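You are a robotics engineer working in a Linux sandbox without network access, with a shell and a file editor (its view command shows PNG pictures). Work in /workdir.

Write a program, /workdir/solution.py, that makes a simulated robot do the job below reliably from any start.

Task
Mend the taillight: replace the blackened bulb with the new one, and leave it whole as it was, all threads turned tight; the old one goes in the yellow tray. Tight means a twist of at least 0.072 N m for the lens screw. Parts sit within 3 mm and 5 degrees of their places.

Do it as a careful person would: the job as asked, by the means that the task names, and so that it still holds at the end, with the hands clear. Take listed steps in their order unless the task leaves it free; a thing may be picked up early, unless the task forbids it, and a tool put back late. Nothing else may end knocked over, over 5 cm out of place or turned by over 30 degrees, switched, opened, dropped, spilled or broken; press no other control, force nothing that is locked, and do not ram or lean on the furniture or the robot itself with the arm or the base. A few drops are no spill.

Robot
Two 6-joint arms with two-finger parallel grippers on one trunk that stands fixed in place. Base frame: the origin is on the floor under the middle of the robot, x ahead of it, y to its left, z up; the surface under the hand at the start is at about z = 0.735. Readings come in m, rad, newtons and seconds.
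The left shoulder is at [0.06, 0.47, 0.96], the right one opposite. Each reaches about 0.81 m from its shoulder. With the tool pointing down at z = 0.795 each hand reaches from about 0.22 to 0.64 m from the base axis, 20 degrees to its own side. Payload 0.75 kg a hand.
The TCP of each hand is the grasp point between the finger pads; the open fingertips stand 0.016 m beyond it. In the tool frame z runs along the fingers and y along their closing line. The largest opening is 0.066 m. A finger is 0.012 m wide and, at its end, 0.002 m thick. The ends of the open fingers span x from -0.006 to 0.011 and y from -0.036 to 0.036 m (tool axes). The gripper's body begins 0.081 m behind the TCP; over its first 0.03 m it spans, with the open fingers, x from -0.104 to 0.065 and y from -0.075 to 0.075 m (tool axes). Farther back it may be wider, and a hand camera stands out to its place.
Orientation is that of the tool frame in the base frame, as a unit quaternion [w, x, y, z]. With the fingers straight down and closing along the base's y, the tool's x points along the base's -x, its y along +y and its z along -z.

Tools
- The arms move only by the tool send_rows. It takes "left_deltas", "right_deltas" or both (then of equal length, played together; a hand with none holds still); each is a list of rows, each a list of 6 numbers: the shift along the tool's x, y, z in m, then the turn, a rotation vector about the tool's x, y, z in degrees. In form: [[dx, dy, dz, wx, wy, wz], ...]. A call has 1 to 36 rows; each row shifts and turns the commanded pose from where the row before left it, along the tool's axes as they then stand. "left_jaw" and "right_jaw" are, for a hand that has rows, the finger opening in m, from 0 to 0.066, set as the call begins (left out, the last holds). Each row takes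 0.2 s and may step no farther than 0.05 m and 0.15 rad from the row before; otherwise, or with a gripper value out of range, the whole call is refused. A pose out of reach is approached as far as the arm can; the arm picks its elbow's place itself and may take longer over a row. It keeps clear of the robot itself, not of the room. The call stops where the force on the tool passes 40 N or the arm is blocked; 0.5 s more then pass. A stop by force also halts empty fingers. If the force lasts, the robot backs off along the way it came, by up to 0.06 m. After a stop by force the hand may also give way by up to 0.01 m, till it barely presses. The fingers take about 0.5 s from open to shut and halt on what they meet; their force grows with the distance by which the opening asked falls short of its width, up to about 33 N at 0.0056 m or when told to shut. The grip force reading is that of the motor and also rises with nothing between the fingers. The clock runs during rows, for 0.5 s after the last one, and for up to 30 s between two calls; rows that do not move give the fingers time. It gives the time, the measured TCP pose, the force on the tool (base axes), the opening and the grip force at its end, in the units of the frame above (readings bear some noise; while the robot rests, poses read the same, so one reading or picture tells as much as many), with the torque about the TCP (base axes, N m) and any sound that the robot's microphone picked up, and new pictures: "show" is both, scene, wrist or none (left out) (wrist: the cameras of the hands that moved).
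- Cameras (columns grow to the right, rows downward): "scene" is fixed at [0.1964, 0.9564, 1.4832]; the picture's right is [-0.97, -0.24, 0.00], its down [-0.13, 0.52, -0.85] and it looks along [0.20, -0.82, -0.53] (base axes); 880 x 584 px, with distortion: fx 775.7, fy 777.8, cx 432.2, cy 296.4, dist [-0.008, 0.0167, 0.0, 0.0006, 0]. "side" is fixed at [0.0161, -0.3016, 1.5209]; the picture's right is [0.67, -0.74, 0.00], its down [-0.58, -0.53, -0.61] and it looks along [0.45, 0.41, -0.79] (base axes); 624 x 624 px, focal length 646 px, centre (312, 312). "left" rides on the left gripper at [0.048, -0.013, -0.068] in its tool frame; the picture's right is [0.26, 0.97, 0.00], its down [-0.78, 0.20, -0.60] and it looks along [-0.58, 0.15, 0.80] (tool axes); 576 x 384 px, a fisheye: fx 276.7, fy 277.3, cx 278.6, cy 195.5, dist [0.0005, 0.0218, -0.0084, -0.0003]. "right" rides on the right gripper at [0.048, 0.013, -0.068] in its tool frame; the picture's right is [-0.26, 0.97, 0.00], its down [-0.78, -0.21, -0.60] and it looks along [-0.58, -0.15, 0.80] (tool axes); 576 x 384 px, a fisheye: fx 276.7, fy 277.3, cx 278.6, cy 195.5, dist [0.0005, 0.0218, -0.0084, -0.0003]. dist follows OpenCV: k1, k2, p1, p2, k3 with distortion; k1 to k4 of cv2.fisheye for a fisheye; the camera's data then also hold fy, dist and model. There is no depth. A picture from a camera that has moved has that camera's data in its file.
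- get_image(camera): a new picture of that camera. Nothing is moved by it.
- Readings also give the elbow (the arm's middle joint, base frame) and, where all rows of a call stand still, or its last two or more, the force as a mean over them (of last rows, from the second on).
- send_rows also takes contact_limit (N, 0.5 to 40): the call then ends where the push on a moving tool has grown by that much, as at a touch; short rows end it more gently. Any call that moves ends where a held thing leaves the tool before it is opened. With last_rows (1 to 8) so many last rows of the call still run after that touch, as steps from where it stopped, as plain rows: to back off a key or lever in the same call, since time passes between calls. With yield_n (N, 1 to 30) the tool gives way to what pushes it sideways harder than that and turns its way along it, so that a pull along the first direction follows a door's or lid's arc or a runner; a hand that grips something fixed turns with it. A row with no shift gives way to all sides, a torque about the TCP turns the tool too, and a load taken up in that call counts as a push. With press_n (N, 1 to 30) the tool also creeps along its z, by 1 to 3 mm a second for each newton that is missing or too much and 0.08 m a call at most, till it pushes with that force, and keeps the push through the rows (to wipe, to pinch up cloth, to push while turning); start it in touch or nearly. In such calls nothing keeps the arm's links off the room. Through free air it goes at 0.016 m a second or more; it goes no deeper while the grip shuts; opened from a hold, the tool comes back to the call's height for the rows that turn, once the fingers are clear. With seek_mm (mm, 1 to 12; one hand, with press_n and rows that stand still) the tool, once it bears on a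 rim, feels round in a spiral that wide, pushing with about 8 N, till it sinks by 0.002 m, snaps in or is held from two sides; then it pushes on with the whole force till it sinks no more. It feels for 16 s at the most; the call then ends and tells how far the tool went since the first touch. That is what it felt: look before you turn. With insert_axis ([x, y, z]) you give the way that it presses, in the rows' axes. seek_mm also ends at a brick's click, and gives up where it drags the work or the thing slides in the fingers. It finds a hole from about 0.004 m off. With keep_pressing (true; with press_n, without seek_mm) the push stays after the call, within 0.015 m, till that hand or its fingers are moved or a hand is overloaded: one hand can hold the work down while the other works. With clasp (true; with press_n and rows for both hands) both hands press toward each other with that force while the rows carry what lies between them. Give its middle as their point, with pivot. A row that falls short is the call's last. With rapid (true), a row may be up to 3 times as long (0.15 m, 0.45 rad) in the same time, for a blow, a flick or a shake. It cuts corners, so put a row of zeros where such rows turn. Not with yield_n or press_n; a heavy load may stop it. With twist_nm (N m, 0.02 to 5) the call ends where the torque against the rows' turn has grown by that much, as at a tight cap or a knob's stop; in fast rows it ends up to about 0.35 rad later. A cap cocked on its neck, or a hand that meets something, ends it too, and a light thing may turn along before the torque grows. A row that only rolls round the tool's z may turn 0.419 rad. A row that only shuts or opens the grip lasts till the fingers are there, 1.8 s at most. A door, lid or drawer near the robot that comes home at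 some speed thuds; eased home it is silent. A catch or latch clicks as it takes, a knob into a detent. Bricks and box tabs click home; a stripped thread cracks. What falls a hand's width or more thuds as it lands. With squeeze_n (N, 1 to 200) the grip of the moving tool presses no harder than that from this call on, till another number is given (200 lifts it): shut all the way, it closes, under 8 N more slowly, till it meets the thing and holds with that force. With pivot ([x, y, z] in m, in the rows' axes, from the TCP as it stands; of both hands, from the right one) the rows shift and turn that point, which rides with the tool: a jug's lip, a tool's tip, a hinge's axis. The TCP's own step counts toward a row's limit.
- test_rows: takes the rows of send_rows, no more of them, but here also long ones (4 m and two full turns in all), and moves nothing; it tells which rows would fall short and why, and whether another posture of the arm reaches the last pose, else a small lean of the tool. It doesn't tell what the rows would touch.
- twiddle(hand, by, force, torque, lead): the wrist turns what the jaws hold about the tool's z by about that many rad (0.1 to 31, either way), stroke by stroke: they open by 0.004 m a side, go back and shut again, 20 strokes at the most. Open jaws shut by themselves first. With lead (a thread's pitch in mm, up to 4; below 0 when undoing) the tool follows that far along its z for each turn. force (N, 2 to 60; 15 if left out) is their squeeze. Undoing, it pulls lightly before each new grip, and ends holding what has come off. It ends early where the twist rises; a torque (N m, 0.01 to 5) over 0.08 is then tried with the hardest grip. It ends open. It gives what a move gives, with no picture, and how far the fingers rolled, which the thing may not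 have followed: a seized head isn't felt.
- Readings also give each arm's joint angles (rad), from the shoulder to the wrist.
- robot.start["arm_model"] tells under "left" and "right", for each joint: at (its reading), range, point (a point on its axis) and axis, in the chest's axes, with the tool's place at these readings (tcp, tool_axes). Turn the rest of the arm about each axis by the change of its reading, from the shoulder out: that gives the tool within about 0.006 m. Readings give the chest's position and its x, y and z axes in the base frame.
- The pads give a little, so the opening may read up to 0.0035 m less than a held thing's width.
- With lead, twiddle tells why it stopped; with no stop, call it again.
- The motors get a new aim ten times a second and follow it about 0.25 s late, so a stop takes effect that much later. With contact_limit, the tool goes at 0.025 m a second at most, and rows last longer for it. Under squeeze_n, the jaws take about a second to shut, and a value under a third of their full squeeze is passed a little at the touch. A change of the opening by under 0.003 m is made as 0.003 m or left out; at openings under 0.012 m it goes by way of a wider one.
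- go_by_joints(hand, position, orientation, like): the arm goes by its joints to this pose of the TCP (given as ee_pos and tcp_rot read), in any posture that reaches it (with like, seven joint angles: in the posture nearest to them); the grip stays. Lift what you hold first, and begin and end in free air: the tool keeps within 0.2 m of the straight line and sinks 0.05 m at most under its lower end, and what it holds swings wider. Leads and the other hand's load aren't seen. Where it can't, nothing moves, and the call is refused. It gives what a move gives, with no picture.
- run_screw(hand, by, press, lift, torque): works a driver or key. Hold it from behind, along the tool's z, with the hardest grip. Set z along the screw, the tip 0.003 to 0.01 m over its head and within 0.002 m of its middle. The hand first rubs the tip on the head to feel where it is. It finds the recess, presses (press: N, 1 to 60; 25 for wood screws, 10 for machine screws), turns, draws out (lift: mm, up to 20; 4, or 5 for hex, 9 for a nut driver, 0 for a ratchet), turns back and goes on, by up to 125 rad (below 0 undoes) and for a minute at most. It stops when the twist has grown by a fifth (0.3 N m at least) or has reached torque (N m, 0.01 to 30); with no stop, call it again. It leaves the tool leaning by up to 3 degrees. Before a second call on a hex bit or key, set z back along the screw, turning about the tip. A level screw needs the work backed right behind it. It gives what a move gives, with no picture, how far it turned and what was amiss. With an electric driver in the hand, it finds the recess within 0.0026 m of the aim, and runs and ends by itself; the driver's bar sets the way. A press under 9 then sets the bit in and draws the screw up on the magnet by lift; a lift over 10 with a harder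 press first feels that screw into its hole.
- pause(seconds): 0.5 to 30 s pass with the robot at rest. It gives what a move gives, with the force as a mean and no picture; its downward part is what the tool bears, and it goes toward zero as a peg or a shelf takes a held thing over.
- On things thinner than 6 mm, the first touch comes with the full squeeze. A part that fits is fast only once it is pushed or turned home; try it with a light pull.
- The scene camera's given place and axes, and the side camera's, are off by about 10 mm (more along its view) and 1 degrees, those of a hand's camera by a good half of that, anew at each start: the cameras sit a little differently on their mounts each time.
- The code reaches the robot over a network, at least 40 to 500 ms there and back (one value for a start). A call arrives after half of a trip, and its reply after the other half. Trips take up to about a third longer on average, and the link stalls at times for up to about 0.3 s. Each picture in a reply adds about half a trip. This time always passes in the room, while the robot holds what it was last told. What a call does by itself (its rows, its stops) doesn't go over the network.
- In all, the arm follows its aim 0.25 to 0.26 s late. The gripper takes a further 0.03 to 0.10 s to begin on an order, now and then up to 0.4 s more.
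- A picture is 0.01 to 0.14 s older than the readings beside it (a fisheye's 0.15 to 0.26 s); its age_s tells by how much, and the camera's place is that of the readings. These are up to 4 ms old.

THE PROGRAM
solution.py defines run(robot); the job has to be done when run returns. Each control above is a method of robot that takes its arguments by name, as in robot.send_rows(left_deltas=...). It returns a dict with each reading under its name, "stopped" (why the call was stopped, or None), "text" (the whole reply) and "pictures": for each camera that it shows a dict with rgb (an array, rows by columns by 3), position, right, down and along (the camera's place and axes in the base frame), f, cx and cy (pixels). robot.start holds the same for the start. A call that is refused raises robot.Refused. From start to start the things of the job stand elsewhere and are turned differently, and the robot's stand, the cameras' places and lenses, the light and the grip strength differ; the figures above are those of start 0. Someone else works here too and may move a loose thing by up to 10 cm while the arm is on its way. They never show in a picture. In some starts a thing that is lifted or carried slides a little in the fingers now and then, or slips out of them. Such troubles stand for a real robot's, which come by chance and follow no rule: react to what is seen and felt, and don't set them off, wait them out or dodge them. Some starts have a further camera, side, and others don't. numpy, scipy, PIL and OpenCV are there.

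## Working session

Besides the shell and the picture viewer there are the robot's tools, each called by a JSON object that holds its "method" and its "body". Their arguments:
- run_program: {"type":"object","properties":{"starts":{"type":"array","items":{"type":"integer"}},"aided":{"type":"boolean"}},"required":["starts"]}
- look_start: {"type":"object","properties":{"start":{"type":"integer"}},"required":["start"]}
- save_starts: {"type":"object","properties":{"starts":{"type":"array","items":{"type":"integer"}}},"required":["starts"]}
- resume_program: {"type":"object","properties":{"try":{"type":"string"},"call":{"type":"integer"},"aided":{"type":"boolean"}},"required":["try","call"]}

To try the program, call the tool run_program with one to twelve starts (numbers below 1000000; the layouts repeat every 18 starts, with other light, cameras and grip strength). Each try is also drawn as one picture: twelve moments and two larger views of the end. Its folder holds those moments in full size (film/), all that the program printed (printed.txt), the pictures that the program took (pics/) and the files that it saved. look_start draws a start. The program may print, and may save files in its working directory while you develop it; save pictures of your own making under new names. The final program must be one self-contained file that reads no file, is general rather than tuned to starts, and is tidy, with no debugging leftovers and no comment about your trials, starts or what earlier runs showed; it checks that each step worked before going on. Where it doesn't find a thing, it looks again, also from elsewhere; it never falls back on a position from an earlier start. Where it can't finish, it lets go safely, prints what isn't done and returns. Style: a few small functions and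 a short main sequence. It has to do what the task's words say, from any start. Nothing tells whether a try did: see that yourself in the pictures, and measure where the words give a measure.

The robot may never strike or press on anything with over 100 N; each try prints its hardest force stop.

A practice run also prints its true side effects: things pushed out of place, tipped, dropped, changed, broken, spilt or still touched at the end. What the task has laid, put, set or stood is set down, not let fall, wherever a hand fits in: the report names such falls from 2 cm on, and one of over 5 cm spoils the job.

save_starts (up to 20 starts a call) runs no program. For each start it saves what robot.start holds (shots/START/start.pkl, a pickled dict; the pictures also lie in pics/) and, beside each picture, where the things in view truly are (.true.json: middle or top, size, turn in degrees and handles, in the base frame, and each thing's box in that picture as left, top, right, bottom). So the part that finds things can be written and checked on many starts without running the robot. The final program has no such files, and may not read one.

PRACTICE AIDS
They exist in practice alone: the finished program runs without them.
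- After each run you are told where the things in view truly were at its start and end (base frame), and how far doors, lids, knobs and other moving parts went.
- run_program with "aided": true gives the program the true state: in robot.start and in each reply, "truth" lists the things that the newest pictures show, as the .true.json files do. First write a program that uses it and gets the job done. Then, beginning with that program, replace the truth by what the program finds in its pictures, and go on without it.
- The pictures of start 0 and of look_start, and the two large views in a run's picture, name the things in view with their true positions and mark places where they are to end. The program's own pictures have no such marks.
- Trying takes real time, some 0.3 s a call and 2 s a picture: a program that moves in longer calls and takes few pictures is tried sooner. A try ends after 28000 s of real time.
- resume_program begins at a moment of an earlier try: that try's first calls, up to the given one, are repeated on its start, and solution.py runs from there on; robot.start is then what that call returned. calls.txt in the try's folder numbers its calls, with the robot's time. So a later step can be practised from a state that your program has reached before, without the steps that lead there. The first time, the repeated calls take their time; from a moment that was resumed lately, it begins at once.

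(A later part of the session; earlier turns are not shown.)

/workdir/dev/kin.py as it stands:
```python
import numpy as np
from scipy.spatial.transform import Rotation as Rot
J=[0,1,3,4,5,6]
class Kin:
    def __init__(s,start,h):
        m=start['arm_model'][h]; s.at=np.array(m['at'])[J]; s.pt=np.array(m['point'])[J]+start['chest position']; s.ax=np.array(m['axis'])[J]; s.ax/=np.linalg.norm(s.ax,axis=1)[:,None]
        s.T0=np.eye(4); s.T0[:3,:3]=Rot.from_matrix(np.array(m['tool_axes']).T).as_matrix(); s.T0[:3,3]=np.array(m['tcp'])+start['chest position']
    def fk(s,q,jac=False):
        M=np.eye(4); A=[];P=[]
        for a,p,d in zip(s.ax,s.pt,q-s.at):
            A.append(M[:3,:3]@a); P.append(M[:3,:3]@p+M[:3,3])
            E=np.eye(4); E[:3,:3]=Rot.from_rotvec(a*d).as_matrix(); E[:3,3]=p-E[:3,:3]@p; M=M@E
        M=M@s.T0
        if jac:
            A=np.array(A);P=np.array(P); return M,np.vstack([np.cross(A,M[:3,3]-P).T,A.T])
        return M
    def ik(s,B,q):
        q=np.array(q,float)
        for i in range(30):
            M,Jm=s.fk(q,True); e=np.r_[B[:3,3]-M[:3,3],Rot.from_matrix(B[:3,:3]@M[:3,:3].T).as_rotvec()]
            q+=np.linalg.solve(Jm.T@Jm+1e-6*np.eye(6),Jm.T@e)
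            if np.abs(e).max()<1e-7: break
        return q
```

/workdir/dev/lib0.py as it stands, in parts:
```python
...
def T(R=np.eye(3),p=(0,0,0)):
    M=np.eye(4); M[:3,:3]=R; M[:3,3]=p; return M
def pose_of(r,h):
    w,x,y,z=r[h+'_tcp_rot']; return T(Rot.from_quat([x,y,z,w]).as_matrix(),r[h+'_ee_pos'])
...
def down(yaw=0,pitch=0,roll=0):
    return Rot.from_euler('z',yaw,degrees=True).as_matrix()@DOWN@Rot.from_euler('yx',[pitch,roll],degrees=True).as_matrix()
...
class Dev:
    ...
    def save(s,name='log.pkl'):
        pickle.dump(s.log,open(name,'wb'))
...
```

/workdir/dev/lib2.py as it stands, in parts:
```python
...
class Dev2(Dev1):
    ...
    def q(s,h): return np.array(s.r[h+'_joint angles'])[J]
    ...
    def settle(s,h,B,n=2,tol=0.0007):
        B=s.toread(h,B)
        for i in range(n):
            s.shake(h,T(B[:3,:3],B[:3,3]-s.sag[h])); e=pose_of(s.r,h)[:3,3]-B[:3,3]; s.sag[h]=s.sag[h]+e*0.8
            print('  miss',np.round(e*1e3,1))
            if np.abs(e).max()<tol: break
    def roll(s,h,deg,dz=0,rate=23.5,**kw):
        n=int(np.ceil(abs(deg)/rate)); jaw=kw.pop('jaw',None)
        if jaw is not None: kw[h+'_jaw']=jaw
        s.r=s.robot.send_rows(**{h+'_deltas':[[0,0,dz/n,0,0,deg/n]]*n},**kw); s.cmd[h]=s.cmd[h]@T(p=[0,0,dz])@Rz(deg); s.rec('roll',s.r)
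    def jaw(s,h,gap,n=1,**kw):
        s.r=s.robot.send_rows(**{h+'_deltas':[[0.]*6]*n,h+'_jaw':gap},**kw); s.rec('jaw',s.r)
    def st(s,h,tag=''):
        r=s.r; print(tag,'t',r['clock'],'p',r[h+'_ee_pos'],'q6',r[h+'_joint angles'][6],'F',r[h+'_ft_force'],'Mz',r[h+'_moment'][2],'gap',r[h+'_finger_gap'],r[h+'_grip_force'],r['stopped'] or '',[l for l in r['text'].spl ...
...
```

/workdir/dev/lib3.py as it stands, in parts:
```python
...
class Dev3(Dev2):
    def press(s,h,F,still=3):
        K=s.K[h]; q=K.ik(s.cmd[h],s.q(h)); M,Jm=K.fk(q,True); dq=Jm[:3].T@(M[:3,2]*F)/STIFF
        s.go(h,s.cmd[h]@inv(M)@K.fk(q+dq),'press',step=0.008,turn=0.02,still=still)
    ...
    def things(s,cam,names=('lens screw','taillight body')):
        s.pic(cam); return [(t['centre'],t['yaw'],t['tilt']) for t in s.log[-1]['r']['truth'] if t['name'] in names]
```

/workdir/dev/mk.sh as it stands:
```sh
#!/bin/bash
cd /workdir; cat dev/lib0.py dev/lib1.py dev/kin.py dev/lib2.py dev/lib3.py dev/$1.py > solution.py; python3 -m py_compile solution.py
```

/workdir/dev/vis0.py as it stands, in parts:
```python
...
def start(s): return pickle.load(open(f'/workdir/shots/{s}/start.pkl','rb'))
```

{"method": "resume_program", "body": {"try": "011_start6", "call": 30, "aided": true}}

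```text
start 6: the program ran to its end; ended at 218 s after 131 calls; force stops 0; side effects: tail screw1 is still touched; picture: runs/014_start6/film.png
truly, at the start (base frame, m): taillight body middle [0.351, -0.014, 0.767], turned -103.0 degrees; red tail lens middle [0.358, -0.015, 0.773], turned -103.0 degrees; new bulb middle [0.322, -0.201, 0.754], turned -106.0 degrees; lens screw middle [0.368, 0.029, 0.787], turned -103.0 degrees; lens screw middle [0.347, -0.06, 0.787], turned -103.0 degrees; yellow tray top [0.379, 0.145, 0.749], turned -85.0 degrees; orange cross screwdriver middle [0.26, -0.208, 0.76], turned -85.0 degrees; taillight parts board middle [0.337, -0.06, 0.746], turned -85.0 degrees; yellow tray middle [0.379, 0.145, 0.76], turned -85.0 degrees; taillight leaflet middle [0.669, -0.072, 0.868], turned -107.0 degrees
truly, at the end (base frame, m): taillight body middle [0.352, -0.016, 0.767], turned -104.0 degrees; red tail lens middle [0.358, -0.017, 0.773], turned -104.0 degrees; new bulb middle [0.322, -0.201, 0.754], turned -106.0 degrees; lens screw middle [0.369, 0.027, 0.787], turned -104.0 degrees; lens screw middle [0.347, -0.062, 0.787], turned -107.0 degrees; yellow tray top [0.379, 0.144, 0.749], turned -85.0 degrees; taillight parts board middle [0.337, -0.06, 0.746], turned -85.0 degrees; orange cross screwdriver middle [0.26, -0.208, 0.76], turned -85.0 degrees; yellow tray middle [0.379, 0.144, 0.76], turned -85.0 degrees; taillight leaflet middle [0.669, -0.072, 0.868], turned -107.0 degrees; orange work shirt middle [0.539, 0.445, 0.781], its own corners (two of the hem, then the upper outer ends) [[0.499, 0.485, 0.737], [0.433, 0.411, 0.737], [0.555, 0.385, 0.736], [0.463, 0.552, 0.736]], the middle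 of its top edge [0.54, 0.447, 0.737], 12% lying open
.04
[0.347, -0.0529, 0.8122] [1.43, 2.24, 4.77] 0.0073
[0.3469, -0.0529, 0.8119] [3.69, 5.63, 11.79] 0.0073
[0.3469, -0.053, 0.8117] [2.59, 4.4, 15.38] 0.0073
clock: 73.8
left_ee_pos: [0.2799, 0.3313, 1.0009]
left_tcp_rot: [0.0, -0.001, 1.0, -0.004]
left_ft_force: [-0.5, -0.1, -0.9]
left_mean force: [0.4, -0.28, -0.16]
left_moment: [0.03, 0.01, -0.01]
left_finger_gap: 0.0659
left_grip_force: 0.0
left_joint angles: [0.557, -0.307, 0.0, 2.091, 0.009, 1.354, 0.555]
left_elbow: [0.031, 0.4881, 1.2641]
right_ee_pos: [0.3468, -0.053, 0.8117]
right_tcp_rot: [0.024, 0.369, 0.929, 0.002]
right_ft_force: [2.6, 4.6, 17.3]
right_mean force: [3.12, 5.18, 16.11]
right_moment: [-0.03, 0.2, -0.1]
right_finger_gap: 0.0073
right_grip_force: 32.9
right_joint angles: [0.986, 0.696, 0.0, 1.361, -0.052, 1.072, 1.766]
right_elbow: [0.1911, -0.2711, 1.1521]
chest position: [-0.0002, 0.0, 0.96]
chest axes: [[1.0, 0.0, 0.0002], [0.0, 1.0, -0.0001], [-0.0002, 0.0001, 1.0]]
-5 q6 1.695 e -0.014 Mz -0.09 -0.068 Fz 14.0 0.8115 [-103.0, -103.0, -103.0] []
-5 q6 1.6 e -0.007 Mz -0.11 -0.098 Fz 14.2 0.8112 [-103.0, -103.0, -103.0] []
-5 q6 1.518 e -0.012 Mz -0.08 -0.06 Fz 12.0 0.8112 [-103.0, -103.0, -100.0] []
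-5 q6 1.433 e -0.014 Mz -0.16 -0.082 Fz 15.0 0.8112 [-103.0, -103.0, -95.0] []
-10 q6 1.253 e -0.009 Mz -0.07 -0.073 Fz 14.5 0.811 [-103.0, -103.0, -87.0] []
-10 q6 1.086 e -0.016 Mz -0.13 -0.092 Fz 13.3 0.811 [-103.0, -103.0, -77.0] []
-10 q6 0.908 e -0.013 Mz -0.07 -0.095 Fz 14.0 0.8109 [-103.0, -103.0, -67.0] []
10 q6 1.066 e 0.004 Mz 0.0 -0.02 Fz 15.4 0.8108 [-103.0, -103.0, -76.0] []
10 q6 1.229 e 0.015 Mz 0.07 0.032 Fz 15.5 0.8107 [-103.0, -103.0, -85.0] []
10 q6 1.398 e 0.021 Mz 0.13 0.045 Fz 18.0 0.8106 [-103.0, -103.0, -92.0] []
5 q6 1.496 e 0.01 Mz 0.06 0.045 Fz 16.3 0.8106 [-103.0, -103.0, -96.0] []
5 q6 1.569 e 0.024 Mz 0.14 0.073 Fz 15.3 0.8106 [-103.0, -103.0, -98.0] []
5 q6 1.658 e 0.023 Mz 0.15 0.078 Fz 16.0 0.8106 [-103.0, -103.0, -101.0] []
5 q6 1.752 e 0.016 Mz 0.06 0.062 Fz 19.2 0.8106 [-103.0, -103.0, -102.0] []
10 q6 1.922 e 0.02 Mz 0.1 0.055 Fz 15.9 0.8106 [-103.0, -103.0, -103.0] []
10 q6 2.108 e 0.009 Mz 0.05 0.0 Fz 15.8 0.8104 [-103.0, -103.0, -103.0] []
10 q6 2.269 e 0.023 Mz 0.12 0.05 Fz 16.7 0.8105 [-103.0, -103.0, -104.0] []
10 q6 2.447 e 0.019 Mz 0.07 -0.003 Fz 16.7 0.8104 [-104.0, -103.0, -105.0] []
10 q6 2.621 e 0.02 Mz 0.12 0.065 Fz 15.3 0.8104 [-104.0, -104.0, -106.0] []
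10 q6 2.798 e 0.017 Mz 0.07 0.022 Fz 16.4 0.8104 [-104.0, -104.0, -107.0] []
```

```bash
cd /workdir
cat > dev/e12.py <<'E'
def run(robot):
    d=Dev3(robot); h='right'; z=pickle.load(open('/workdir/dev/state.pkl','rb')); C=z['C']; x=z['x']; d.cmd=z['cmd']; d.sag=z['sag']
    R=z['fix'][h][0].T@down(-110); B=T(R,x-R@[0.001,0,0.0145])
    def sweep(step,n,tag,see=True):
        E=[];M=[]
        for i in range(n):
            d.roll(h,step); E.append(d.K[h].ik(d.cmd[h],d.q(h))[5]-d.K[h].ik(pose_of(d.r,h),d.q(h))[5]); M.append(d.r[h+'_moment'][2])
        print(tag,step,'e %.1f+-%.1f Mz %.0f+-%.0f'%(np.mean(E)*1e3,np.std(E)*1e3,np.mean(M)*1e3,np.std(M)*1e3),d.r[h+'_ee_pos'][2],d.r[h+'_ft_force'][2],[t[1] for t in d.things(h)] if see else '')
    d.settle(h,T(p=[0,0,0.004])@B,1); sweep(-4,12,'free',False); sweep(4,12,'free',False); d.settle(h,B,1)
    d.jaw(h,0.0,3); d.press(h,6)
    for i in range(8): sweep(-4,6,'undo')
    for i in range(11): sweep(4,6 if i<8 else 3,'do')
    d.save()
E
dev/mk.sh e12
```

```text
(no output)
```

{"method": "resume_program", "body": {"try": "011_start6", "call": 30, "aided": true}}

```text
start 6: the program ran to its end; ended at 214 s after 152 calls; force stops 0; side effects: tail screw1 is still touched; picture: runs/015_start6/film.png
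truly, at the start (base frame, m): taillight body middle [0.351, -0.014, 0.767], turned -103.0 degrees; red tail lens middle [0.358, -0.015, 0.773], turned -103.0 degrees; new bulb middle [0.322, -0.201, 0.754], turned -106.0 degrees; lens screw middle [0.368, 0.029, 0.787], turned -103.0 degrees; lens screw middle [0.347, -0.06, 0.787], turned -103.0 degrees; yellow tray top [0.379, 0.145, 0.749], turned -85.0 degrees; orange cross screwdriver middle [0.26, -0.208, 0.76], turned -85.0 degrees; taillight parts board middle [0.337, -0.06, 0.746], turned -85.0 degrees; yellow tray middle [0.379, 0.145, 0.76], turned -85.0 degrees; taillight leaflet middle [0.669, -0.072, 0.868], turned -107.0 degrees
truly, at the end (base frame, m): taillight body middle [0.351, -0.017, 0.767], turned -102.0 degrees; red tail lens middle [0.358, -0.018, 0.773], turned -102.0 degrees; new bulb middle [0.322, -0.201, 0.754], turned -106.0 degrees; lens screw middle [0.368, 0.027, 0.787], turned -102.0 degrees; lens screw middle [0.348, -0.063, 0.787], turned -96.0 degrees; yellow tray top [0.378, 0.144, 0.749], turned -85.0 degrees; taillight parts board middle [0.337, -0.06, 0.746], turned -85.0 degrees; orange cross screwdriver middle [0.26, -0.208, 0.76], turned -85.0 degrees; yellow tray middle [0.378, 0.144, 0.76], turned -85.0 degrees; taillight leaflet middle [0.669, -0.072, 0.868], turned -107.0 degrees; orange work shirt middle [0.539, 0.445, 0.781], its own corners (two of the hem, then the upper outer ends) [[0.499, 0.485, 0.737], [0.433, 0.411, 0.737], [0.555, 0.385, 0.736], [0.463, 0.552, 0.736]], the middle of its top edge [0.54, 0.447, 0.737], 12% lying open
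  miss [-0.6  0.7 -0.9]
free -4 e -9.5+-3.2 Mz -31+-14 0.8138 -0.8 
free 4 e 6.8+-2.3 Mz 32+-31 0.8148 -0.4 
  miss [0.3 0.8 2.6]
undo -4 e -12.1+-2.9 Mz -62+-12 0.812 8.0 [-101.0, -101.0, -86.0]
undo -4 e -5.6+-3.8 Mz -30+-22 0.812 9.6 [-101.0, -101.0, -62.0]
undo -4 e -6.7+-3.8 Mz -30+-20 0.812 9.5 [-101.0, -101.0, -38.0]
undo -4 e -6.2+-2.8 Mz -0+-27 0.8121 8.1 [-101.0, -101.0, -14.0]
undo -4 e -4.4+-1.9 Mz -37+-30 0.812 11.5 [-101.0, -101.0, 10.0]
undo -4 e -6.9+-2.0 Mz -40+-33 0.8121 9.9 [-101.0, -101.0, 34.0]
undo -4 e -3.7+-2.9 Mz -15+-13 0.8119 8.4 [-101.0, -101.0, 58.0]
undo -4 e -5.8+-3.4 Mz -20+-12 0.8119 9.0 [-101.0, -101.0, 81.0]
do 4 e 3.5+-1.7 Mz -8+-11 0.8119 9.0 [-101.0, -101.0, 58.0]
do 4 e 4.5+-2.4 Mz -3+-11 0.8118 9.0 [-101.0, -101.0, 34.0]
do 4 e 5.1+-1.9 Mz -0+-19 0.8117 8.9 [-101.0, -101.0, 10.0]
do 4 e 4.7+-1.2 Mz 10+-18 0.8116 8.4 [-101.0, -101.0, -14.0]
do 4 e 3.5+-1.1 Mz 10+-16 0.8116 8.6 [-101.0, -101.0, -38.0]
do 4 e 3.7+-3.4 Mz 17+-15 0.8115 8.9 [-101.0, -101.0, -62.0]
do 4 e 5.9+-2.9 Mz 33+-32 0.8114 8.4 [-101.0, -101.0, -85.0]
do 4 e 11.0+-3.1 Mz 90+-21 0.8113 7.0 [-102.0, -101.0, -94.0]
do 4 e 9.2+-2.3 Mz 50+-54 0.8111 7.3 [-102.0, -102.0, -95.0]
do 4 e 126.0+-56.6 Mz 117+-12 0.8105 8.0 [-102.0, -102.0, -96.0]
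do 4 e 336.0+-58.0 Mz 120+-22 0.8104 6.4 [-102.0, -102.0, -96.0]
```

```bash
cd /workdir; head -8 runs/015_start6/printed.txt
```

```text
  miss [-0.6  0.7 -0.9]
free -4 e -9.5+-3.2 Mz -31+-14 0.8138 -0.8 
free 4 e 6.8+-2.3 Mz 32+-31 0.8148 -0.4 
  miss [0.3 0.8 2.6]
undo -4 e -12.1+-2.9 Mz -62+-12 0.812 8.0 [-101.0, -101.0, -86.0]
undo -4 e -5.6+-3.8 Mz -30+-22 0.812 9.6 [-101.0, -101.0, -62.0]
undo -4 e -6.7+-3.8 Mz -30+-20 0.812 9.5 [-101.0, -101.0, -38.0]
undo -4 e -6.2+-2.8 Mz -0+-27 0.8121 8.1 [-101.0, -101.0, -14.0]
```

```bash
cd /workdir; tail -2 runs/015_start6/calls.txt; cat > dev/e13.py <<'E'
def run(robot):
    d=Dev3(robot); h='right'; z=pickle.load(open('/workdir/dev/state.pkl','rb')); C=z['C']; x=z['x']; d.cmd=z['cmd']; d.sag=z['sag']
    R=z['fix'][h][0].T@down(60); B=T(R,x-R@[0.001,0,0.0140])
    d.roll(h,-170); d.settle(h,T(p=[0,0,0.004])@B,1); d.settle(h,B,1)
    d.jaw(h,0.0,3); d.press(h,6); d.st(h)
    def go(deg,rate,**kw):
        q=d.q(h)[5]; d.roll(h,deg,rate=rate,**kw); r=d.r
        print(deg,rate,kw,'dq',round(np.degrees(d.q(h)[5]-q)),'Mz',r[h+'_moment'][2],r[h+'_ee_pos'][2],r[h+'_ft_force'][2],r[h+'_finger_gap'],[t[1] for t in d.things(h)],r['stopped'],[l for l in r['text'].split('\n') if not l.startswith(('left','right','chest','clock'))])
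    go(-90,23); go(120,5); go(-90,23); go(120,12); go(-120,23); go(120,24); go(-150,23); go(180,24); go(-120,23);
    go(150,8,twist_nm=0.05); go(-90,23); go(120,12,twist_nm=0.08); go(-90,23); go(120,24,twist_nm=0.11)
    d.save()
E
dev/mk.sh e13
```

```text
181 212.8 s send_rows
182 213.2 s get_image
```

{"method": "resume_program", "body": {"try": "011_start6", "call": 30, "aided": true}}

```text
start 6: the program ran to its end; ended at 107 s after 33 calls; force stops 0; side effects: tail screw1 is still touched; picture: runs/016_start6/film.png
truly, at the start (base frame, m): taillight body middle [0.351, -0.014, 0.767], turned -103.0 degrees; red tail lens middle [0.358, -0.015, 0.773], turned -103.0 degrees; new bulb middle [0.322, -0.201, 0.754], turned -106.0 degrees; lens screw middle [0.368, 0.029, 0.787], turned -103.0 degrees; lens screw middle [0.347, -0.06, 0.787], turned -103.0 degrees; yellow tray top [0.379, 0.145, 0.749], turned -85.0 degrees; orange cross screwdriver middle [0.26, -0.208, 0.76], turned -85.0 degrees; taillight parts board middle [0.337, -0.06, 0.746], turned -85.0 degrees; yellow tray middle [0.379, 0.145, 0.76], turned -85.0 degrees; taillight leaflet middle [0.669, -0.072, 0.868], turned -107.0 degrees
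truly, at the end (base frame, m): taillight body middle [0.392, -0.042, 0.767], turned -167.0 degrees; red tail lens middle [0.393, -0.049, 0.773], turned -167.0 degrees; new bulb middle [0.322, -0.2, 0.754], turned -106.0 degrees; lens screw middle [0.438, -0.039, 0.787], turned -167.0 degrees; lens screw middle [0.348, -0.059, 0.787], turned -150.0 degrees; yellow tray top [0.379, 0.145, 0.749], turned -85.0 degrees; taillight parts board middle [0.337, -0.06, 0.746], turned -85.0 degrees; orange cross screwdriver middle [0.26, -0.207, 0.76], turned -85.0 degrees; yellow tray middle [0.379, 0.145, 0.76], turned -85.0 degrees; taillight leaflet middle [0.669, -0.072, 0.868], turned -107.0 degrees; orange work shirt middle [0.539, 0.445, 0.781], its own corners (two of the hem, then the upper outer ends) [[0.499, 0.485, 0.737], [0.433, 0.411, 0.737], [0.555, 0.385, 0.736], [0.463, 0.552, 0.736]], the middle of its top edge [0.54, 0.447, 0.737], 12% lying open
  miss [-0.5  1.1  1.4]
  miss [0.6 0.4 1.1]
 t 62.8 p [0.3469, -0.0515, 0.8107] q6 -0.15 F [-0.1, -1.6, 8.8] Mz 0.0 gap 0.0073 32.8  
-90 23 {} dq -89 Mz -0.08 0.8107 12.3 0.0073 [-102.0, -102.0, -12.0] None []
120 5 {} dq 118 Mz 0.06 0.8106 11.3 0.0076 [-103.0, -103.0, -103.0] None []
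-90 23 {} dq -89 Mz -0.06 0.8107 12.9 0.0073 [-103.0, -103.0, -37.0] None []
120 12 {} dq 118 Mz 0.11 0.8106 10.5 0.0073 [-104.0, -104.0, -105.0] None []
-120 23 {} dq -118 Mz -0.07 0.8107 11.7 0.0073 [-103.0, -103.0, -1.0] None []
120 24 {} dq 118 Mz 0.13 0.8106 10.3 0.0073 [-104.0, -104.0, -104.0] None []
-150 23 {} dq -148 Mz -0.06 0.8107 15.8 0.0073 [-104.0, -104.0, 30.0] None []
180 24 {} dq 178 Mz 0.1 0.8107 10.9 0.0076 [-106.0, -106.0, -108.0] None []
-120 23 {} dq -118 Mz -0.03 0.8108 11.0 0.0073 [-104.0, -104.0, -31.0] None []
150 8 {'twist_nm': 0.05} dq 64 Mz -0.1 0.811 -1.3 0.0073 [-102.0, -102.0, -91.0] stopped in row 10 (right hand): the torque grew by the amount asked; the commanded pose is now the measured one ['stopped in row 10 (right hand): the torque grew by the amount asked; the commanded pose is now the measured one']
-90 23 {} dq -89 Mz -0.03 0.8111 1.0 0.0073 [-14.0, -14.0, -2.0] None []
120 12 {'twist_nm': 0.08} dq 118 Mz 0.07 0.8111 2.6 0.0073 [-131.0, -131.0, -119.0] None []
-90 23 {} dq -89 Mz -0.08 0.8111 2.3 0.0073 [-127.0, -127.0, -30.0] None []
120 24 {'twist_nm': 0.11} dq 119 Mz 0.01 0.8112 0.8 0.0073 [-167.0, -167.0, -149.0] None []
```

```bash
cd /workdir; head -8 runs/016_start6/printed.txt
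```

```text
  miss [-0.5  1.1  1.4]
  miss [0.6 0.4 1.1]
 t 62.8 p [0.3469, -0.0515, 0.8107] q6 -0.15 F [-0.1, -1.6, 8.8] Mz 0.0 gap 0.0073 32.8  
-90 23 {} dq -89 Mz -0.08 0.8107 12.3 0.0073 [-102.0, -102.0, -12.0] None []
120 5 {} dq 118 Mz 0.06 0.8106 11.3 0.0076 [-103.0, -103.0, -103.0] None []
-90 23 {} dq -89 Mz -0.06 0.8107 12.9 0.0073 [-103.0, -103.0, -37.0] None []
120 12 {} dq 118 Mz 0.11 0.8106 10.5 0.0073 [-104.0, -104.0, -105.0] None []
-120 23 {} dq -118 Mz -0.07 0.8107 11.7 0.0073 [-103.0, -103.0, -1.0] None []
```

```bash
cd /workdir
cat > dev/e14.py <<'E'
def run(robot):
    d=Dev3(robot); h='right'; z=pickle.load(open('/workdir/dev/state.pkl','rb')); C=z['C']; x=z['x']; d.cmd=z['cmd']; d.sag=z['sag']
    R=z['fix'][h][0].T@down(90); B=T(R,x-R@[0.001,0,0.0140])
    d.roll(h,-200); d.settle(h,T(p=[0,0,0.004])@B,1); d.settle(h,B,1)
    d.jaw(h,0.0,3); d.press(h,6); d.st(h)
    def go(deg,rate,say=True,**kw):
        q=d.q(h)[5]; d.roll(h,deg,rate=rate,**kw); r=d.r
        if say: y=[t[1] for t in d.things(h)]; print(kw,'dq',round(np.degrees(d.q(h)[5]-q)),r[h+'_ee_pos'][2],r[h+'_ft_force'][2],y[-1]-y[0],y[0],bool(r['stopped']))
        if r['stopped']: d.cmd[h]=pose_of(r,h); d.press(h,9)
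    for tw in(0.02,0.03,0.04,0.05,0.06,0.07,0.08,0.09,0.1,0.12,0.06,0.07,0.08):
        go(-60,20,False); go(10,5,False); go(72,2,twist_nm=tw)
    d.save()
E
dev/mk.sh e14
```

```text
(no output)
```

{"method": "resume_program", "body": {"try": "011_start6", "call": 30, "aided": true}}

```text
start 6: the program ran to its end; ended at 280 s after 65 calls; force stops 0; side effects: tail lens is still touched; picture: runs/017_start6/film.png
truly, at the start (base frame, m): taillight body middle [0.351, -0.014, 0.767], turned -103.0 degrees; red tail lens middle [0.358, -0.015, 0.773], turned -103.0 degrees; new bulb middle [0.322, -0.201, 0.754], turned -106.0 degrees; lens screw middle [0.368, 0.029, 0.787], turned -103.0 degrees; lens screw middle [0.347, -0.06, 0.787], turned -103.0 degrees; yellow tray top [0.379, 0.145, 0.749], turned -85.0 degrees; orange cross screwdriver middle [0.26, -0.208, 0.76], turned -85.0 degrees; taillight parts board middle [0.337, -0.06, 0.746], turned -85.0 degrees; yellow tray middle [0.379, 0.145, 0.76], turned -85.0 degrees; taillight leaflet middle [0.669, -0.072, 0.868], turned -107.0 degrees
truly, at the end (base frame, m): taillight body middle [0.356, -0.015, 0.767], turned -102.0 degrees; red tail lens middle [0.363, -0.016, 0.773], turned -102.0 degrees; new bulb middle [0.322, -0.2, 0.754], turned -106.0 degrees; lens screw middle [0.372, 0.029, 0.787], turned -102.0 degrees; lens screw middle [0.353, -0.062, 0.787], turned -124.0 degrees; yellow tray top [0.379, 0.145, 0.749], turned -85.0 degrees; taillight parts board middle [0.337, -0.06, 0.746], turned -85.0 degrees; orange cross screwdriver middle [0.26, -0.207, 0.76], turned -85.0 degrees; yellow tray middle [0.379, 0.145, 0.76], turned -85.0 degrees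; taillight leaflet middle [0.669, -0.072, 0.868], turned -107.0 degrees; orange work shirt middle [0.539, 0.445, 0.781], its own corners (two of the hem, then the upper outer ends) [[0.499, 0.485, 0.737], [0.433, 0.411, 0.737], [0.555, 0.385, 0.736], [0.463, 0.552, 0.736]], the middle of its top edge [0.54, 0.447, 0.737], 12% lying open
  miss [-0.8  0.   1.1]
  miss [0.1 1.  0.5]
 t 63.1 p [0.3464, -0.0505, 0.8099] q6 -0.668 F [-0.4, 0.2, 8.7] Mz 0.01 gap 0.0078 33.3  
{'twist_nm': 0.02} dq 43 0.8099 1.5 7.0 -102.0 True
{'twist_nm': 0.03} dq 61 0.8099 2.9 -2.0 -103.0 True
{'twist_nm': 0.04} dq 52 0.8097 2.4 -3.0 -103.0 True
{'twist_nm': 0.05} dq 50 0.8099 3.2 -2.0 -103.0 True
{'twist_nm': 0.06} dq 58 0.8099 -0.2 -10.0 -102.0 True
{'twist_nm': 0.07} dq 57 0.8099 2.7 -16.0 -102.0 True
{'twist_nm': 0.08} dq 71 0.8097 17.4 -28.0 -103.0 False
{'twist_nm': 0.09} dq 71 0.8099 16.7 -29.0 -103.0 False
{'twist_nm': 0.1} dq 71 0.8096 17.1 -24.0 -103.0 False
{'twist_nm': 0.12} dq 72 0.8097 16.7 -28.0 -103.0 False
{'twist_nm': 0.06} dq 68 0.8099 -0.2 -24.0 -102.0 True
{'twist_nm': 0.07} dq 72 0.8096 18.4 -23.0 -101.0 False
{'twist_nm': 0.08} dq 71 0.8098 19.0 -22.0 -102.0 False
```

```bash
cd /workdir
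cat > dev/e15.py <<'E'
def run(robot):
    d=Dev3(robot); h='right'; z=pickle.load(open('/workdir/dev/state.pkl','rb')); C=z['C']; x=z['x']; d.cmd=z['cmd']; d.sag=z['sag']
    R=z['fix'][h][0].T@down(90); B=T(R,x-R@[0.001,0,0.0135])
    d.roll(h,-200); d.settle(h,T(p=[0,0,0.004])@B,1); d.settle(h,B,1)
    d.press(h,5); d.jaw(h,0.0,3); d.st(h); D=[]
    def ang(): y=[t[1] for t in d.things(h)]; return y[-1]-y[0]
    for rep in range(3):
        d.roll(h,-100); d.roll(h,20); out=[]
        for i in range(14):
            a=ang(); E=[];M=[]
            for k in range(5):
                d.roll(h,2); E.append(d.K[h].ik(d.cmd[h],d.q(h))[5]-d.K[h].ik(pose_of(d.r,h),d.q(h))[5]); M.append(d.r[h+'_moment'][2])
            out.append((int((a+ang())/2),round(np.mean(E)*1e3),round(np.mean(M)*1e3)))
        print(out,d.r[h+'_ee_pos'],d.r[h+'_ft_force']); d.roll(h,30,rate=10); print(ang(),d.r[h+'_moment'])
        d.jaw(h,0.015,1); d.roll(h,-90); d.jaw(h,0.0,3)
    d.save()
E
dev/mk.sh e15
```

```text
(no output)
```

{"method": "resume_program", "body": {"try": "011_start6", "call": 30, "aided": true}}

```text
start 6: the program ran to its end; ended at 370 s after 320 calls; force stops 0; side effects: none; picture: runs/018_start6/film.png
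truly, at the start (base frame, m): taillight body middle [0.351, -0.014, 0.767], turned -103.0 degrees; red tail lens middle [0.358, -0.015, 0.773], turned -103.0 degrees; new bulb middle [0.322, -0.201, 0.754], turned -106.0 degrees; lens screw middle [0.368, 0.029, 0.787], turned -103.0 degrees; lens screw middle [0.347, -0.06, 0.787], turned -103.0 degrees; yellow tray top [0.379, 0.145, 0.749], turned -85.0 degrees; orange cross screwdriver middle [0.26, -0.208, 0.76], turned -85.0 degrees; taillight parts board middle [0.337, -0.06, 0.746], turned -85.0 degrees; yellow tray middle [0.379, 0.145, 0.76], turned -85.0 degrees; taillight leaflet middle [0.669, -0.072, 0.868], turned -107.0 degrees
truly, at the end (base frame, m): taillight body middle [0.362, 0.0, 0.767], turned -109.0 degrees; red tail lens middle [0.368, -0.002, 0.773], turned -109.0 degrees; new bulb middle [0.322, -0.2, 0.754], turned -106.0 degrees; lens screw middle [0.383, 0.041, 0.787], turned -109.0 degrees; lens screw middle [0.353, -0.046, 0.787], turned -143.0 degrees; yellow tray top [0.379, 0.145, 0.749], turned -85.0 degrees; taillight parts board middle [0.337, -0.06, 0.746], turned -85.0 degrees; orange cross screwdriver middle [0.26, -0.207, 0.76], turned -85.0 degrees; yellow tray middle [0.379, 0.145, 0.76], turned -85.0 degrees; taillight leaflet middle [0.669, -0.072, 0.868], turned -107.0 degrees; orange work shirt middle [0.539, 0.445, 0.781], its own corners (two of the hem, then the upper outer ends) [[0.499, 0.485, 0.737], [0.433, 0.411, 0.737], [0.555, 0.385, 0.736], [0.463, 0.552, 0.736]], the middle of its top edge [0.54, 0.447, 0.737], 12% lying open
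  miss [-0.8 -0.4  0.4]
  miss [0.8 2.  2.3]
 t 63.1 p [0.3467, -0.0511, 0.81] q6 -0.668 F [-0.6, -0.1, 6.5] Mz 0.0 gap 0.0078 33.3  
[(74, 4, 10), (64, 4, 24), (55, 5, 6), (45, 6, 20), (35, 5, 22), (25, 6, 32), (15, 10, 54), (5, 7, 64), (-3, 11, 92), (-11, 14, 108), (-20, 16, 88), (-26, 17, 114), (-29, 14, 80), (-30, 11, 84)] [0.3468, -0.0531, 0.8098] [-0.1, 0.5, 8.8]
-31.0 [0.05, 0.02, 0.1]
[(43, 5, 8), (33, 5, 46), (23, 5, 32), (13, 10, 50), (4, 10, 60), (-5, 13, 94), (-11, 12, 80), (-15, 14, 82), (-18, 13, 106), (-20, 11, 68), (-24, 15, 96), (-27, 16, 118), (-30, 15, 82), (-33, 13, 74)] [0.3465, -0.0529, 0.8097] [-0.2, 0.3, 9.7]
-35.0 [-0.19, 0.11, 0.12]
[(-34, -712, 30), (-34, -712, 10), (-34, -714, 38), (-33, -715, 4), (-33, -714, 22), (-33, -717, 18), (-33, -715, 12), (-33, -715, -4), (-33, -715, -12), (-33, -712, 28), (-33, -714, 14), (-33, -713, 22), (-33, -713, 20), (-33, -714, 14)] [0.3493, -0.0542, 0.8099] [3.1, 4.5, 0.5]
-33.0 [-0.09, 0.15, 0.0]
```

```bash
cd /workdir
cat > dev/e16.py <<'E'
def run(robot):
    z=[[0.]*6]*5; robot.send_rows(left_deltas=z,right_deltas=z,left_jaw=0,right_jaw=0); G=[]
    for i in range(4): r=robot.pause(seconds=0.5); G.append([r['left_grip_force'],r['right_grip_force']])
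    open('/workdir/dev/grip.txt','a').write(str(np.mean(G,0))+'\n')
E
rm -f dev/grip.txt; dev/mk.sh e16
```

```text
(no output)
```

{"method": "run_program", "body": {"starts": [0,1,2,3,4,5,6,7], "aided": true}}

```text
start 0: the program ran to its end; ended at 7 s after 5 calls; force stops 0; side effects: none; picture: runs/019_start0/film.png
truly, at the start (base frame, m): taillight body middle [0.442, -0.035, 0.767], turned -112.0 degrees; red tail lens middle [0.448, -0.037, 0.773], turned -112.0 degrees; new bulb middle [0.343, -0.149, 0.754], turned 124.0 degrees; lens screw middle [0.465, 0.005, 0.787], turned -112.0 degrees; lens screw middle [0.431, -0.08, 0.787], turned -112.0 degrees; yellow tray top [0.442, 0.173, 0.749], turned -90.0 degrees; yellow tray middle [0.442, 0.173, 0.76], turned -90.0 degrees; taillight parts board middle [0.381, -0.027, 0.746], turned -90.0 degrees; orange cross screwdriver middle [0.29, -0.166, 0.76], turned -90.0 degrees; taillight leaflet middle [0.706, -0.094, 0.868], turned -107.0 degrees; yellow patch lead middle [0.514, -0.515, 0.737]; yellow plug middle [0.609, -0.479, 0.741], turned -90.0 degrees
truly, at the end (base frame, m): taillight body middle [0.442, -0.035, 0.767], turned -112.0 degrees; red tail lens middle [0.448, -0.037, 0.773], turned -112.0 degrees; new bulb middle [0.343, -0.149, 0.754], turned 124.0 degrees; lens screw middle [0.465, 0.005, 0.787], turned -112.0 degrees; lens screw middle [0.431, -0.08, 0.787], turned -112.0 degrees; yellow tray top [0.442, 0.173, 0.749], turned -90.0 degrees; yellow tray middle [0.442, 0.173, 0.76], turned -90.0 degrees; taillight parts board middle [0.381, -0.027, 0.746], turned -90.0 degrees; orange cross screwdriver middle [0.29, -0.166, 0.76], turned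 -90.0 degrees; taillight leaflet middle [0.706, -0.094, 0.868], turned -107.0 degrees; yellow patch lead middle [0.514, -0.515, 0.737]; yellow plug middle [0.609, -0.479, 0.741], turned -90.0 degrees

start 1: the program ran to its end; ended at 7 s after 5 calls; force stops 0; side effects: none; picture: runs/019_start1/film.png
truly, at the start (base frame, m): taillight body middle [0.406, 0.06, 0.767], turned -76.0 degrees; red tail lens middle [0.413, 0.061, 0.773], turned -76.0 degrees; new bulb middle [0.348, -0.147, 0.754], turned 75.0 degrees; lens screw middle [0.402, 0.106, 0.787], turned -76.0 degrees; lens screw middle [0.423, 0.017, 0.787], turned -76.0 degrees; yellow tray top [0.425, 0.221, 0.749], turned -90.0 degrees; yellow tray middle [0.425, 0.221, 0.76], turned -90.0 degrees; orange cross screwdriver middle [0.272, -0.118, 0.76], turned -90.0 degrees; taillight parts board middle [0.364, 0.022, 0.746], turned -90.0 degrees; taillight leaflet middle [0.719, 0.061, 0.868], turned -101.0 degrees; orange work shirt middle [0.589, 0.495, 0.781], its own corners (two of the hem, then the upper outer ends) [[0.549, 0.535, 0.737], [0.483, 0.46, 0.737], [0.605, 0.435, 0.736], [0.513, 0.601, 0.736]], the middle of its top edge [0.59, 0.497, 0.737], 12% lying open
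truly, at the end (base frame, m): taillight body middle [0.406, 0.06, 0.767], turned -76.0 degrees; red tail lens middle [0.413, 0.061, 0.773], turned -76.0 degrees; new bulb middle [0.348, -0.147, 0.754], turned 75.0 degrees; lens screw middle [0.402, 0.106, 0.787], turned -76.0 degrees; lens screw middle [0.423, 0.017, 0.787], turned -76.0 degrees; yellow tray top [0.425, 0.221, 0.749], turned -90.0 degrees; yellow tray middle [0.425, 0.221, 0.76], turned -90.0 degrees; orange cross screwdriver middle [0.272, -0.118, 0.76], turned -90.0 degrees; taillight parts board middle [0.364, 0.022, 0.746], turned -90.0 degrees; taillight leaflet middle [0.719, 0.061, 0.868], turned -101.0 degrees; orange work shirt middle [0.589, 0.495, 0.781], its own corners (two of the hem, then the upper outer ends) [[0.549, 0.535, 0.737], [0.483, 0.46, 0.737], [0.605, 0.435, 0.736], [0.513, 0.601, 0.736]], the middle of its top edge [0.59, 0.497, 0.737], 12% lying open

start 2: the program ran to its end; ended at 6 s after 5 calls; force stops 0; side effects: none; picture: runs/019_start2/film.png
truly, at the start (base frame, m): taillight body middle [0.388, 0.045, 0.767], turned -93.0 degrees; red tail lens middle [0.394, 0.045, 0.773], turned -93.0 degrees; new bulb middle [0.412, -0.094, 0.754], turned 89.0 degrees; lens screw middle [0.397, 0.091, 0.787], turned -93.0 degrees; lens screw middle [0.392, -0.001, 0.787], turned -93.0 degrees; yellow tray top [0.395, 0.22, 0.749], turned -90.0 degrees; yellow tray middle [0.395, 0.22, 0.76], turned -90.0 degrees; orange cross screwdriver middle [0.245, -0.12, 0.76], turned -90.0 degrees; taillight parts board middle [0.335, 0.02, 0.746], turned -90.0 degrees; taillight leaflet middle [0.679, 0.027, 0.868], turned -78.0 degrees
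truly, at the end (base frame, m): taillight body middle [0.388, 0.045, 0.767], turned -93.0 degrees; red tail lens middle [0.394, 0.045, 0.773], turned -93.0 degrees; new bulb middle [0.412, -0.094, 0.754], turned 89.0 degrees; lens screw middle [0.397, 0.091, 0.787], turned -93.0 degrees; lens screw middle [0.392, -0.001, 0.787], turned -93.0 degrees; yellow tray top [0.395, 0.22, 0.749], turned -90.0 degrees; yellow tray middle [0.395, 0.22, 0.76], turned -90.0 degrees; orange cross screwdriver middle [0.245, -0.12, 0.76], turned -90.0 degrees; taillight parts board middle [0.335, 0.02, 0.746], turned -90.0 degrees; taillight leaflet middle [0.679, 0.027, 0.868], turned -78.0 degrees

start 3: the program ran to its end; ended at 7 s after 5 calls; force stops 0; side effects: none; picture: runs/019_start3/film.png
truly, at the start (base frame, m): taillight body middle [0.426, -0.105, 0.767], turned -90.0 degrees; red tail lens middle [0.432, -0.105, 0.773], turned -90.0 degrees; new bulb middle [0.323, -0.318, 0.754], turned -138.0 degrees; lens screw middle [0.433, -0.059, 0.787], turned -90.0 degrees; lens screw middle [0.432, -0.151, 0.787], turned -90.0 degrees; yellow tray top [0.44, 0.052, 0.749], turned -91.0 degrees; yellow tray middle [0.44, 0.052, 0.76], turned -91.0 degrees; orange cross screwdriver middle [0.284, -0.284, 0.76], turned -91.0 degrees; taillight parts board middle [0.376, -0.146, 0.746], turned -91.0 degrees; taillight leaflet middle [0.693, -0.102, 0.868], turned -84.0 degrees; orange work shirt middle [0.589, 0.345, 0.781], its own corners (two of the hem, then the upper outer ends) [[0.549, 0.385, 0.737], [0.483, 0.31, 0.737], [0.605, 0.285, 0.736], [0.513, 0.451, 0.736]], the middle of its top edge [0.59, 0.347, 0.737], 12% lying open
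truly, at the end (base frame, m): taillight body middle [0.426, -0.105, 0.767], turned -90.0 degrees; red tail lens middle [0.432, -0.105, 0.773], turned -90.0 degrees; new bulb middle [0.323, -0.318, 0.754], turned -138.0 degrees; lens screw middle [0.433, -0.059, 0.787], turned -90.0 degrees; lens screw middle [0.432, -0.151, 0.787], turned -90.0 degrees; yellow tray top [0.44, 0.052, 0.749], turned -91.0 degrees; yellow tray middle [0.44, 0.052, 0.76], turned -91.0 degrees; orange cross screwdriver middle [0.284, -0.284, 0.76], turned -91.0 degrees; taillight parts board middle [0.376, -0.146, 0.746], turned -91.0 degrees; taillight leaflet middle [0.693, -0.102, 0.868], turned -84.0 degrees; orange work shirt middle [0.589, 0.345, 0.781], its own corners (two of the hem, then the upper outer ends) [[0.549, 0.385, 0.737], [0.483, 0.31, 0.737], [0.605, 0.285, 0.736], [0.513, 0.451, 0.736]], the middle of its top edge [0.59, 0.347, 0.737], 12% lying open

start 4: the program ran to its end; ended at 7 s after 5 calls; force stops 0; side effects: none; picture: runs/019_start4/film.png
truly, at the start (base frame, m): taillight body middle [0.385, -0.029, 0.767], turned -68.0 degrees; red tail lens middle [0.391, -0.026, 0.773], turned -68.0 degrees; new bulb middle [0.359, -0.168, 0.754], turned -135.0 degrees; lens screw middle [0.373, 0.016, 0.787], turned -68.0 degrees; lens screw middle [0.409, -0.069, 0.787], turned -68.0 degrees; yellow tray top [0.414, 0.129, 0.749], turned -90.0 degrees; orange cross screwdriver middle [0.263, -0.21, 0.76], turned -90.0 degrees; taillight parts board middle [0.354, -0.07, 0.746], turned -90.0 degrees; yellow tray middle [0.414, 0.129, 0.76], turned -90.0 degrees; taillight leaflet middle [0.685, -0.028, 0.868], turned -104.0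 degrees
truly, at the end (base frame, m): taillight body middle [0.385, -0.029, 0.767], turned -68.0 degrees; red tail lens middle [0.391, -0.026, 0.773], turned -68.0 degrees; new bulb middle [0.359, -0.168, 0.754], turned -135.0 degrees; lens screw middle [0.373, 0.016, 0.787], turned -68.0 degrees; lens screw middle [0.409, -0.069, 0.787], turned -68.0 degrees; yellow tray top [0.414, 0.129, 0.749], turned -90.0 degrees; orange cross screwdriver middle [0.263, -0.21, 0.76], turned -90.0 degrees; taillight parts board middle [0.354, -0.07, 0.746], turned -90.0 degrees; yellow tray middle [0.414, 0.129, 0.76], turned -90.0 degrees; taillight leaflet middle [0.685, -0.028, 0.868], turned -104.0 degrees

start 5: the program ran to its end; ended at 7 s after 5 calls; force stops 0; side effects: none; picture: runs/019_start5/film.png
truly, at the start (base frame, m): taillight body middle [0.315, -0.043, 0.767], turned -74.0 degrees; red tail lens middle [0.322, -0.041, 0.773], turned -74.0 degrees; new bulb middle [0.467, -0.231, 0.759], turned -157.0 degrees; lens screw middle [0.309, 0.003, 0.787], turned -74.0 degrees; lens screw middle [0.334, -0.085, 0.787], turned -74.0 degrees; yellow tray top [0.43, 0.099, 0.749], turned -84.0 degrees; yellow tray middle [0.43, 0.099, 0.76], turned -84.0 degrees; orange cross screwdriver middle [0.313, -0.253, 0.76], turned -84.0 degrees; taillight parts board middle [0.389, -0.105, 0.746], turned -84.0 degrees; taillight leaflet middle [0.723, -0.157, 0.868], turned -82.0 degrees; orange work shirt middle [0.589, 0.395, 0.781], its own corners (two of the hem, then the upper outer ends) [[0.549, 0.435, 0.737], [0.483, 0.36, 0.737], [0.605, 0.335, 0.736], [0.513, 0.501, 0.736]], the middle of its top edge [0.59, 0.397, 0.737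], 12% lying open
truly, at the end (base frame, m): taillight body middle [0.315, -0.043, 0.767], turned -74.0 degrees; red tail lens middle [0.322, -0.041, 0.773], turned -74.0 degrees; new bulb middle [0.467, -0.231, 0.759], turned -157.0 degrees; lens screw middle [0.309, 0.003, 0.787], turned -74.0 degrees; lens screw middle [0.334, -0.085, 0.787], turned -74.0 degrees; yellow tray top [0.43, 0.099, 0.749], turned -84.0 degrees; yellow tray middle [0.43, 0.099, 0.76], turned -84.0 degrees; orange cross screwdriver middle [0.313, -0.253, 0.76], turned -84.0 degrees; taillight parts board middle [0.389, -0.105, 0.746], turned -84.0 degrees; taillight leaflet middle [0.723, -0.157, 0.868], turned -82.0 degrees; orange work shirt middle [0.589, 0.395, 0.781], its own corners (two of the hem, then the upper outer ends) [[0.549, 0.435, 0.737], [0.483, 0.36, 0.737], [0.605, 0.335, 0.736], [0.513, 0.501, 0.736]], the middle of its top edge [0.59, 0.397, 0.737], 12% lying open

start 6: the program ran to its end; ended at 8 s after 5 calls; force stops 0; side effects: none; picture: runs/019_start6/film.png
truly, at the start (base frame, m): taillight body middle [0.351, -0.014, 0.767], turned -103.0 degrees; red tail lens middle [0.358, -0.015, 0.773], turned -103.0 degrees; new bulb middle [0.322, -0.201, 0.754], turned -106.0 degrees; lens screw middle [0.368, 0.029, 0.787], turned -103.0 degrees; lens screw middle [0.347, -0.06, 0.787], turned -103.0 degrees; yellow tray top [0.379, 0.145, 0.749], turned -85.0 degrees; orange cross screwdriver middle [0.26, -0.208, 0.76], turned -85.0 degrees; taillight parts board middle [0.337, -0.06, 0.746], turned -85.0 degrees; yellow tray middle [0.379, 0.145, 0.76], turned -85.0 degrees; taillight leaflet middle [0.669, -0.072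, 0.868], turned -107.0 degrees
truly, at the end (base frame, m): taillight body middle [0.351, -0.014, 0.767], turned -103.0 degrees; red tail lens middle [0.358, -0.015, 0.773], turned -103.0 degrees; new bulb middle [0.322, -0.201, 0.754], turned -106.0 degrees; lens screw middle [0.368, 0.029, 0.787], turned -103.0 degrees; lens screw middle [0.347, -0.06, 0.787], turned -103.0 degrees; yellow tray top [0.379, 0.145, 0.749], turned -85.0 degrees; orange cross screwdriver middle [0.26, -0.208, 0.76], turned -85.0 degrees; taillight parts board middle [0.337, -0.06, 0.746], turned -85.0 degrees; yellow tray middle [0.379, 0.145, 0.76], turned -85.0 degrees; taillight leaflet middle [0.669, -0.072, 0.868], turned -107.0 degrees

start 7: the program ran to its end; ended at 6 s after 5 calls; force stops 0; side effects: none; picture: runs/019_start7/film.png
truly, at the start (base frame, m): taillight body middle [0.414, -0.076, 0.767], turned -125.0 degrees; red tail lens middle [0.419, -0.08, 0.773], turned -125.0 degrees; new bulb middle [0.434, -0.193, 0.754], turned -108.0 degrees; lens screw middle [0.446, -0.042, 0.787], turned -125.0 degrees; lens screw middle [0.393, -0.118, 0.787], turned -125.0 degrees; yellow tray top [0.427, 0.134, 0.749], turned -86.0 degrees; orange cross screwdriver middle [0.298, -0.214, 0.76], turned -86.0 degrees; yellow tray middle [0.427, 0.134, 0.76], turned -86.0 degrees; taillight parts board middle [0.379, -0.069, 0.746], turned -86.0 degrees; yellow patch lead middle [0.514, -0.515, 0.737]; yellow plug middle [0.609, -0.479, 0.741], turned -90.0 degrees; yellow plug middle [0.609, -0.551, 0.741], turned -90.0 degrees
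truly, at the end (base frame, m): taillight body middle [0.414, -0.076, 0.767], turned -125.0 degrees; red tail lens middle [0.419, -0.08, 0.773], turned -125.0 degrees; new bulb middle [0.434, -0.193, 0.754], turned -108.0 degrees; lens screw middle [0.446, -0.042, 0.787], turned -125.0 degrees; lens screw middle [0.393, -0.118, 0.787], turned -125.0 degrees; yellow tray top [0.427, 0.134, 0.749], turned -86.0 degrees; orange cross screwdriver middle [0.298, -0.214, 0.76], turned -86.0 degrees; yellow tray middle [0.427, 0.134, 0.76], turned -86.0 degrees; taillight parts board middle [0.379, -0.069, 0.746], turned -86.0 degrees; yellow patch lead middle [0.514, -0.515, 0.737]; yellow plug middle [0.609, -0.479, 0.741], turned -90.0 degrees; yellow plug middle [0.609, -0.551, 0.741], turned -90.0 degrees
```

```bash
cd /workdir; cat dev/grip.txt; grep -h "shut\|twiddle" runs/006_start4/printed.txt | head; for i in 0 1 2 3 4 5 6 7 8 9; do python3 -c "
import pickle; r=pickle.load(open('shots/$i/start.pkl','rb')); print([k for k in r if not k.startswith(('left','right'))]) if $i==0 else 0; print(r['text'][-300:]) if $i==0 else 0"; done
```

```text
[24.625 24.6  ]
[25.65  23.925]
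[23.35 24.95]
[25.7   25.675]
[24.6   23.675]
[23.075 25.425]
[24.2   23.425]
[25.825 24.6  ]
shut t 35.6 pos [ 0.4118 -0.0699  0.8117] err [1.3 2.  6. ] [ 0.17 -0.39 -0.12] F [-1.1, -3.0, 4.0] [-0.11, 0.15, 0.01] gap 0.0173 0.5 
twiddle t 70.3 pos [ 0.4133 -0.0691  0.816 ] err [ 2.8  2.8 10.3] [ -2.26   0.73 106.98] F [2.3, 2.2, 1.4] [-0.05, 0.14, -0.03] gap 0.0 26.4 the grip shut on nothing
    ['fingers rolled: -2.496', 'strokes: 3', 'stopped: the grip shut on nothing']
twiddle t 73.1 pos [ 0.4131 -0.0694  0.8156] err [2.6 2.5 9.9] [ -2.26   0.73 106.98] F [2.0, 3.4, 2.1] [-0.08, 0.16, 0.0] gap 0.0 25.8 the jaws are shut, and hold nothing
    ['fingers rolled: 0.0', 'strokes: 0', 'stopped: the jaws are shut, and hold nothing']
['stopped', 'text', 'clock', 'chest position', 'chest axes', 'pictures', 'arm_model']
]
right_moment: [-0.04, -0.02, 0.02]
right_finger_gap: 0.0659
right_grip_force: 0.1
right_joint angles: [0.541, 0.223, 0.0, 1.396, 0.002, 1.538, 0.536]
right_elbow: [0.167, -0.406, 1.239]
chest position: [-0.0001, 0.0001, 0.9601]
chest axes: [[1.0, -0.0002, 0.0], [0.0002, 1.0, 0.0], [0.0, 0.0, 1.0]]
```

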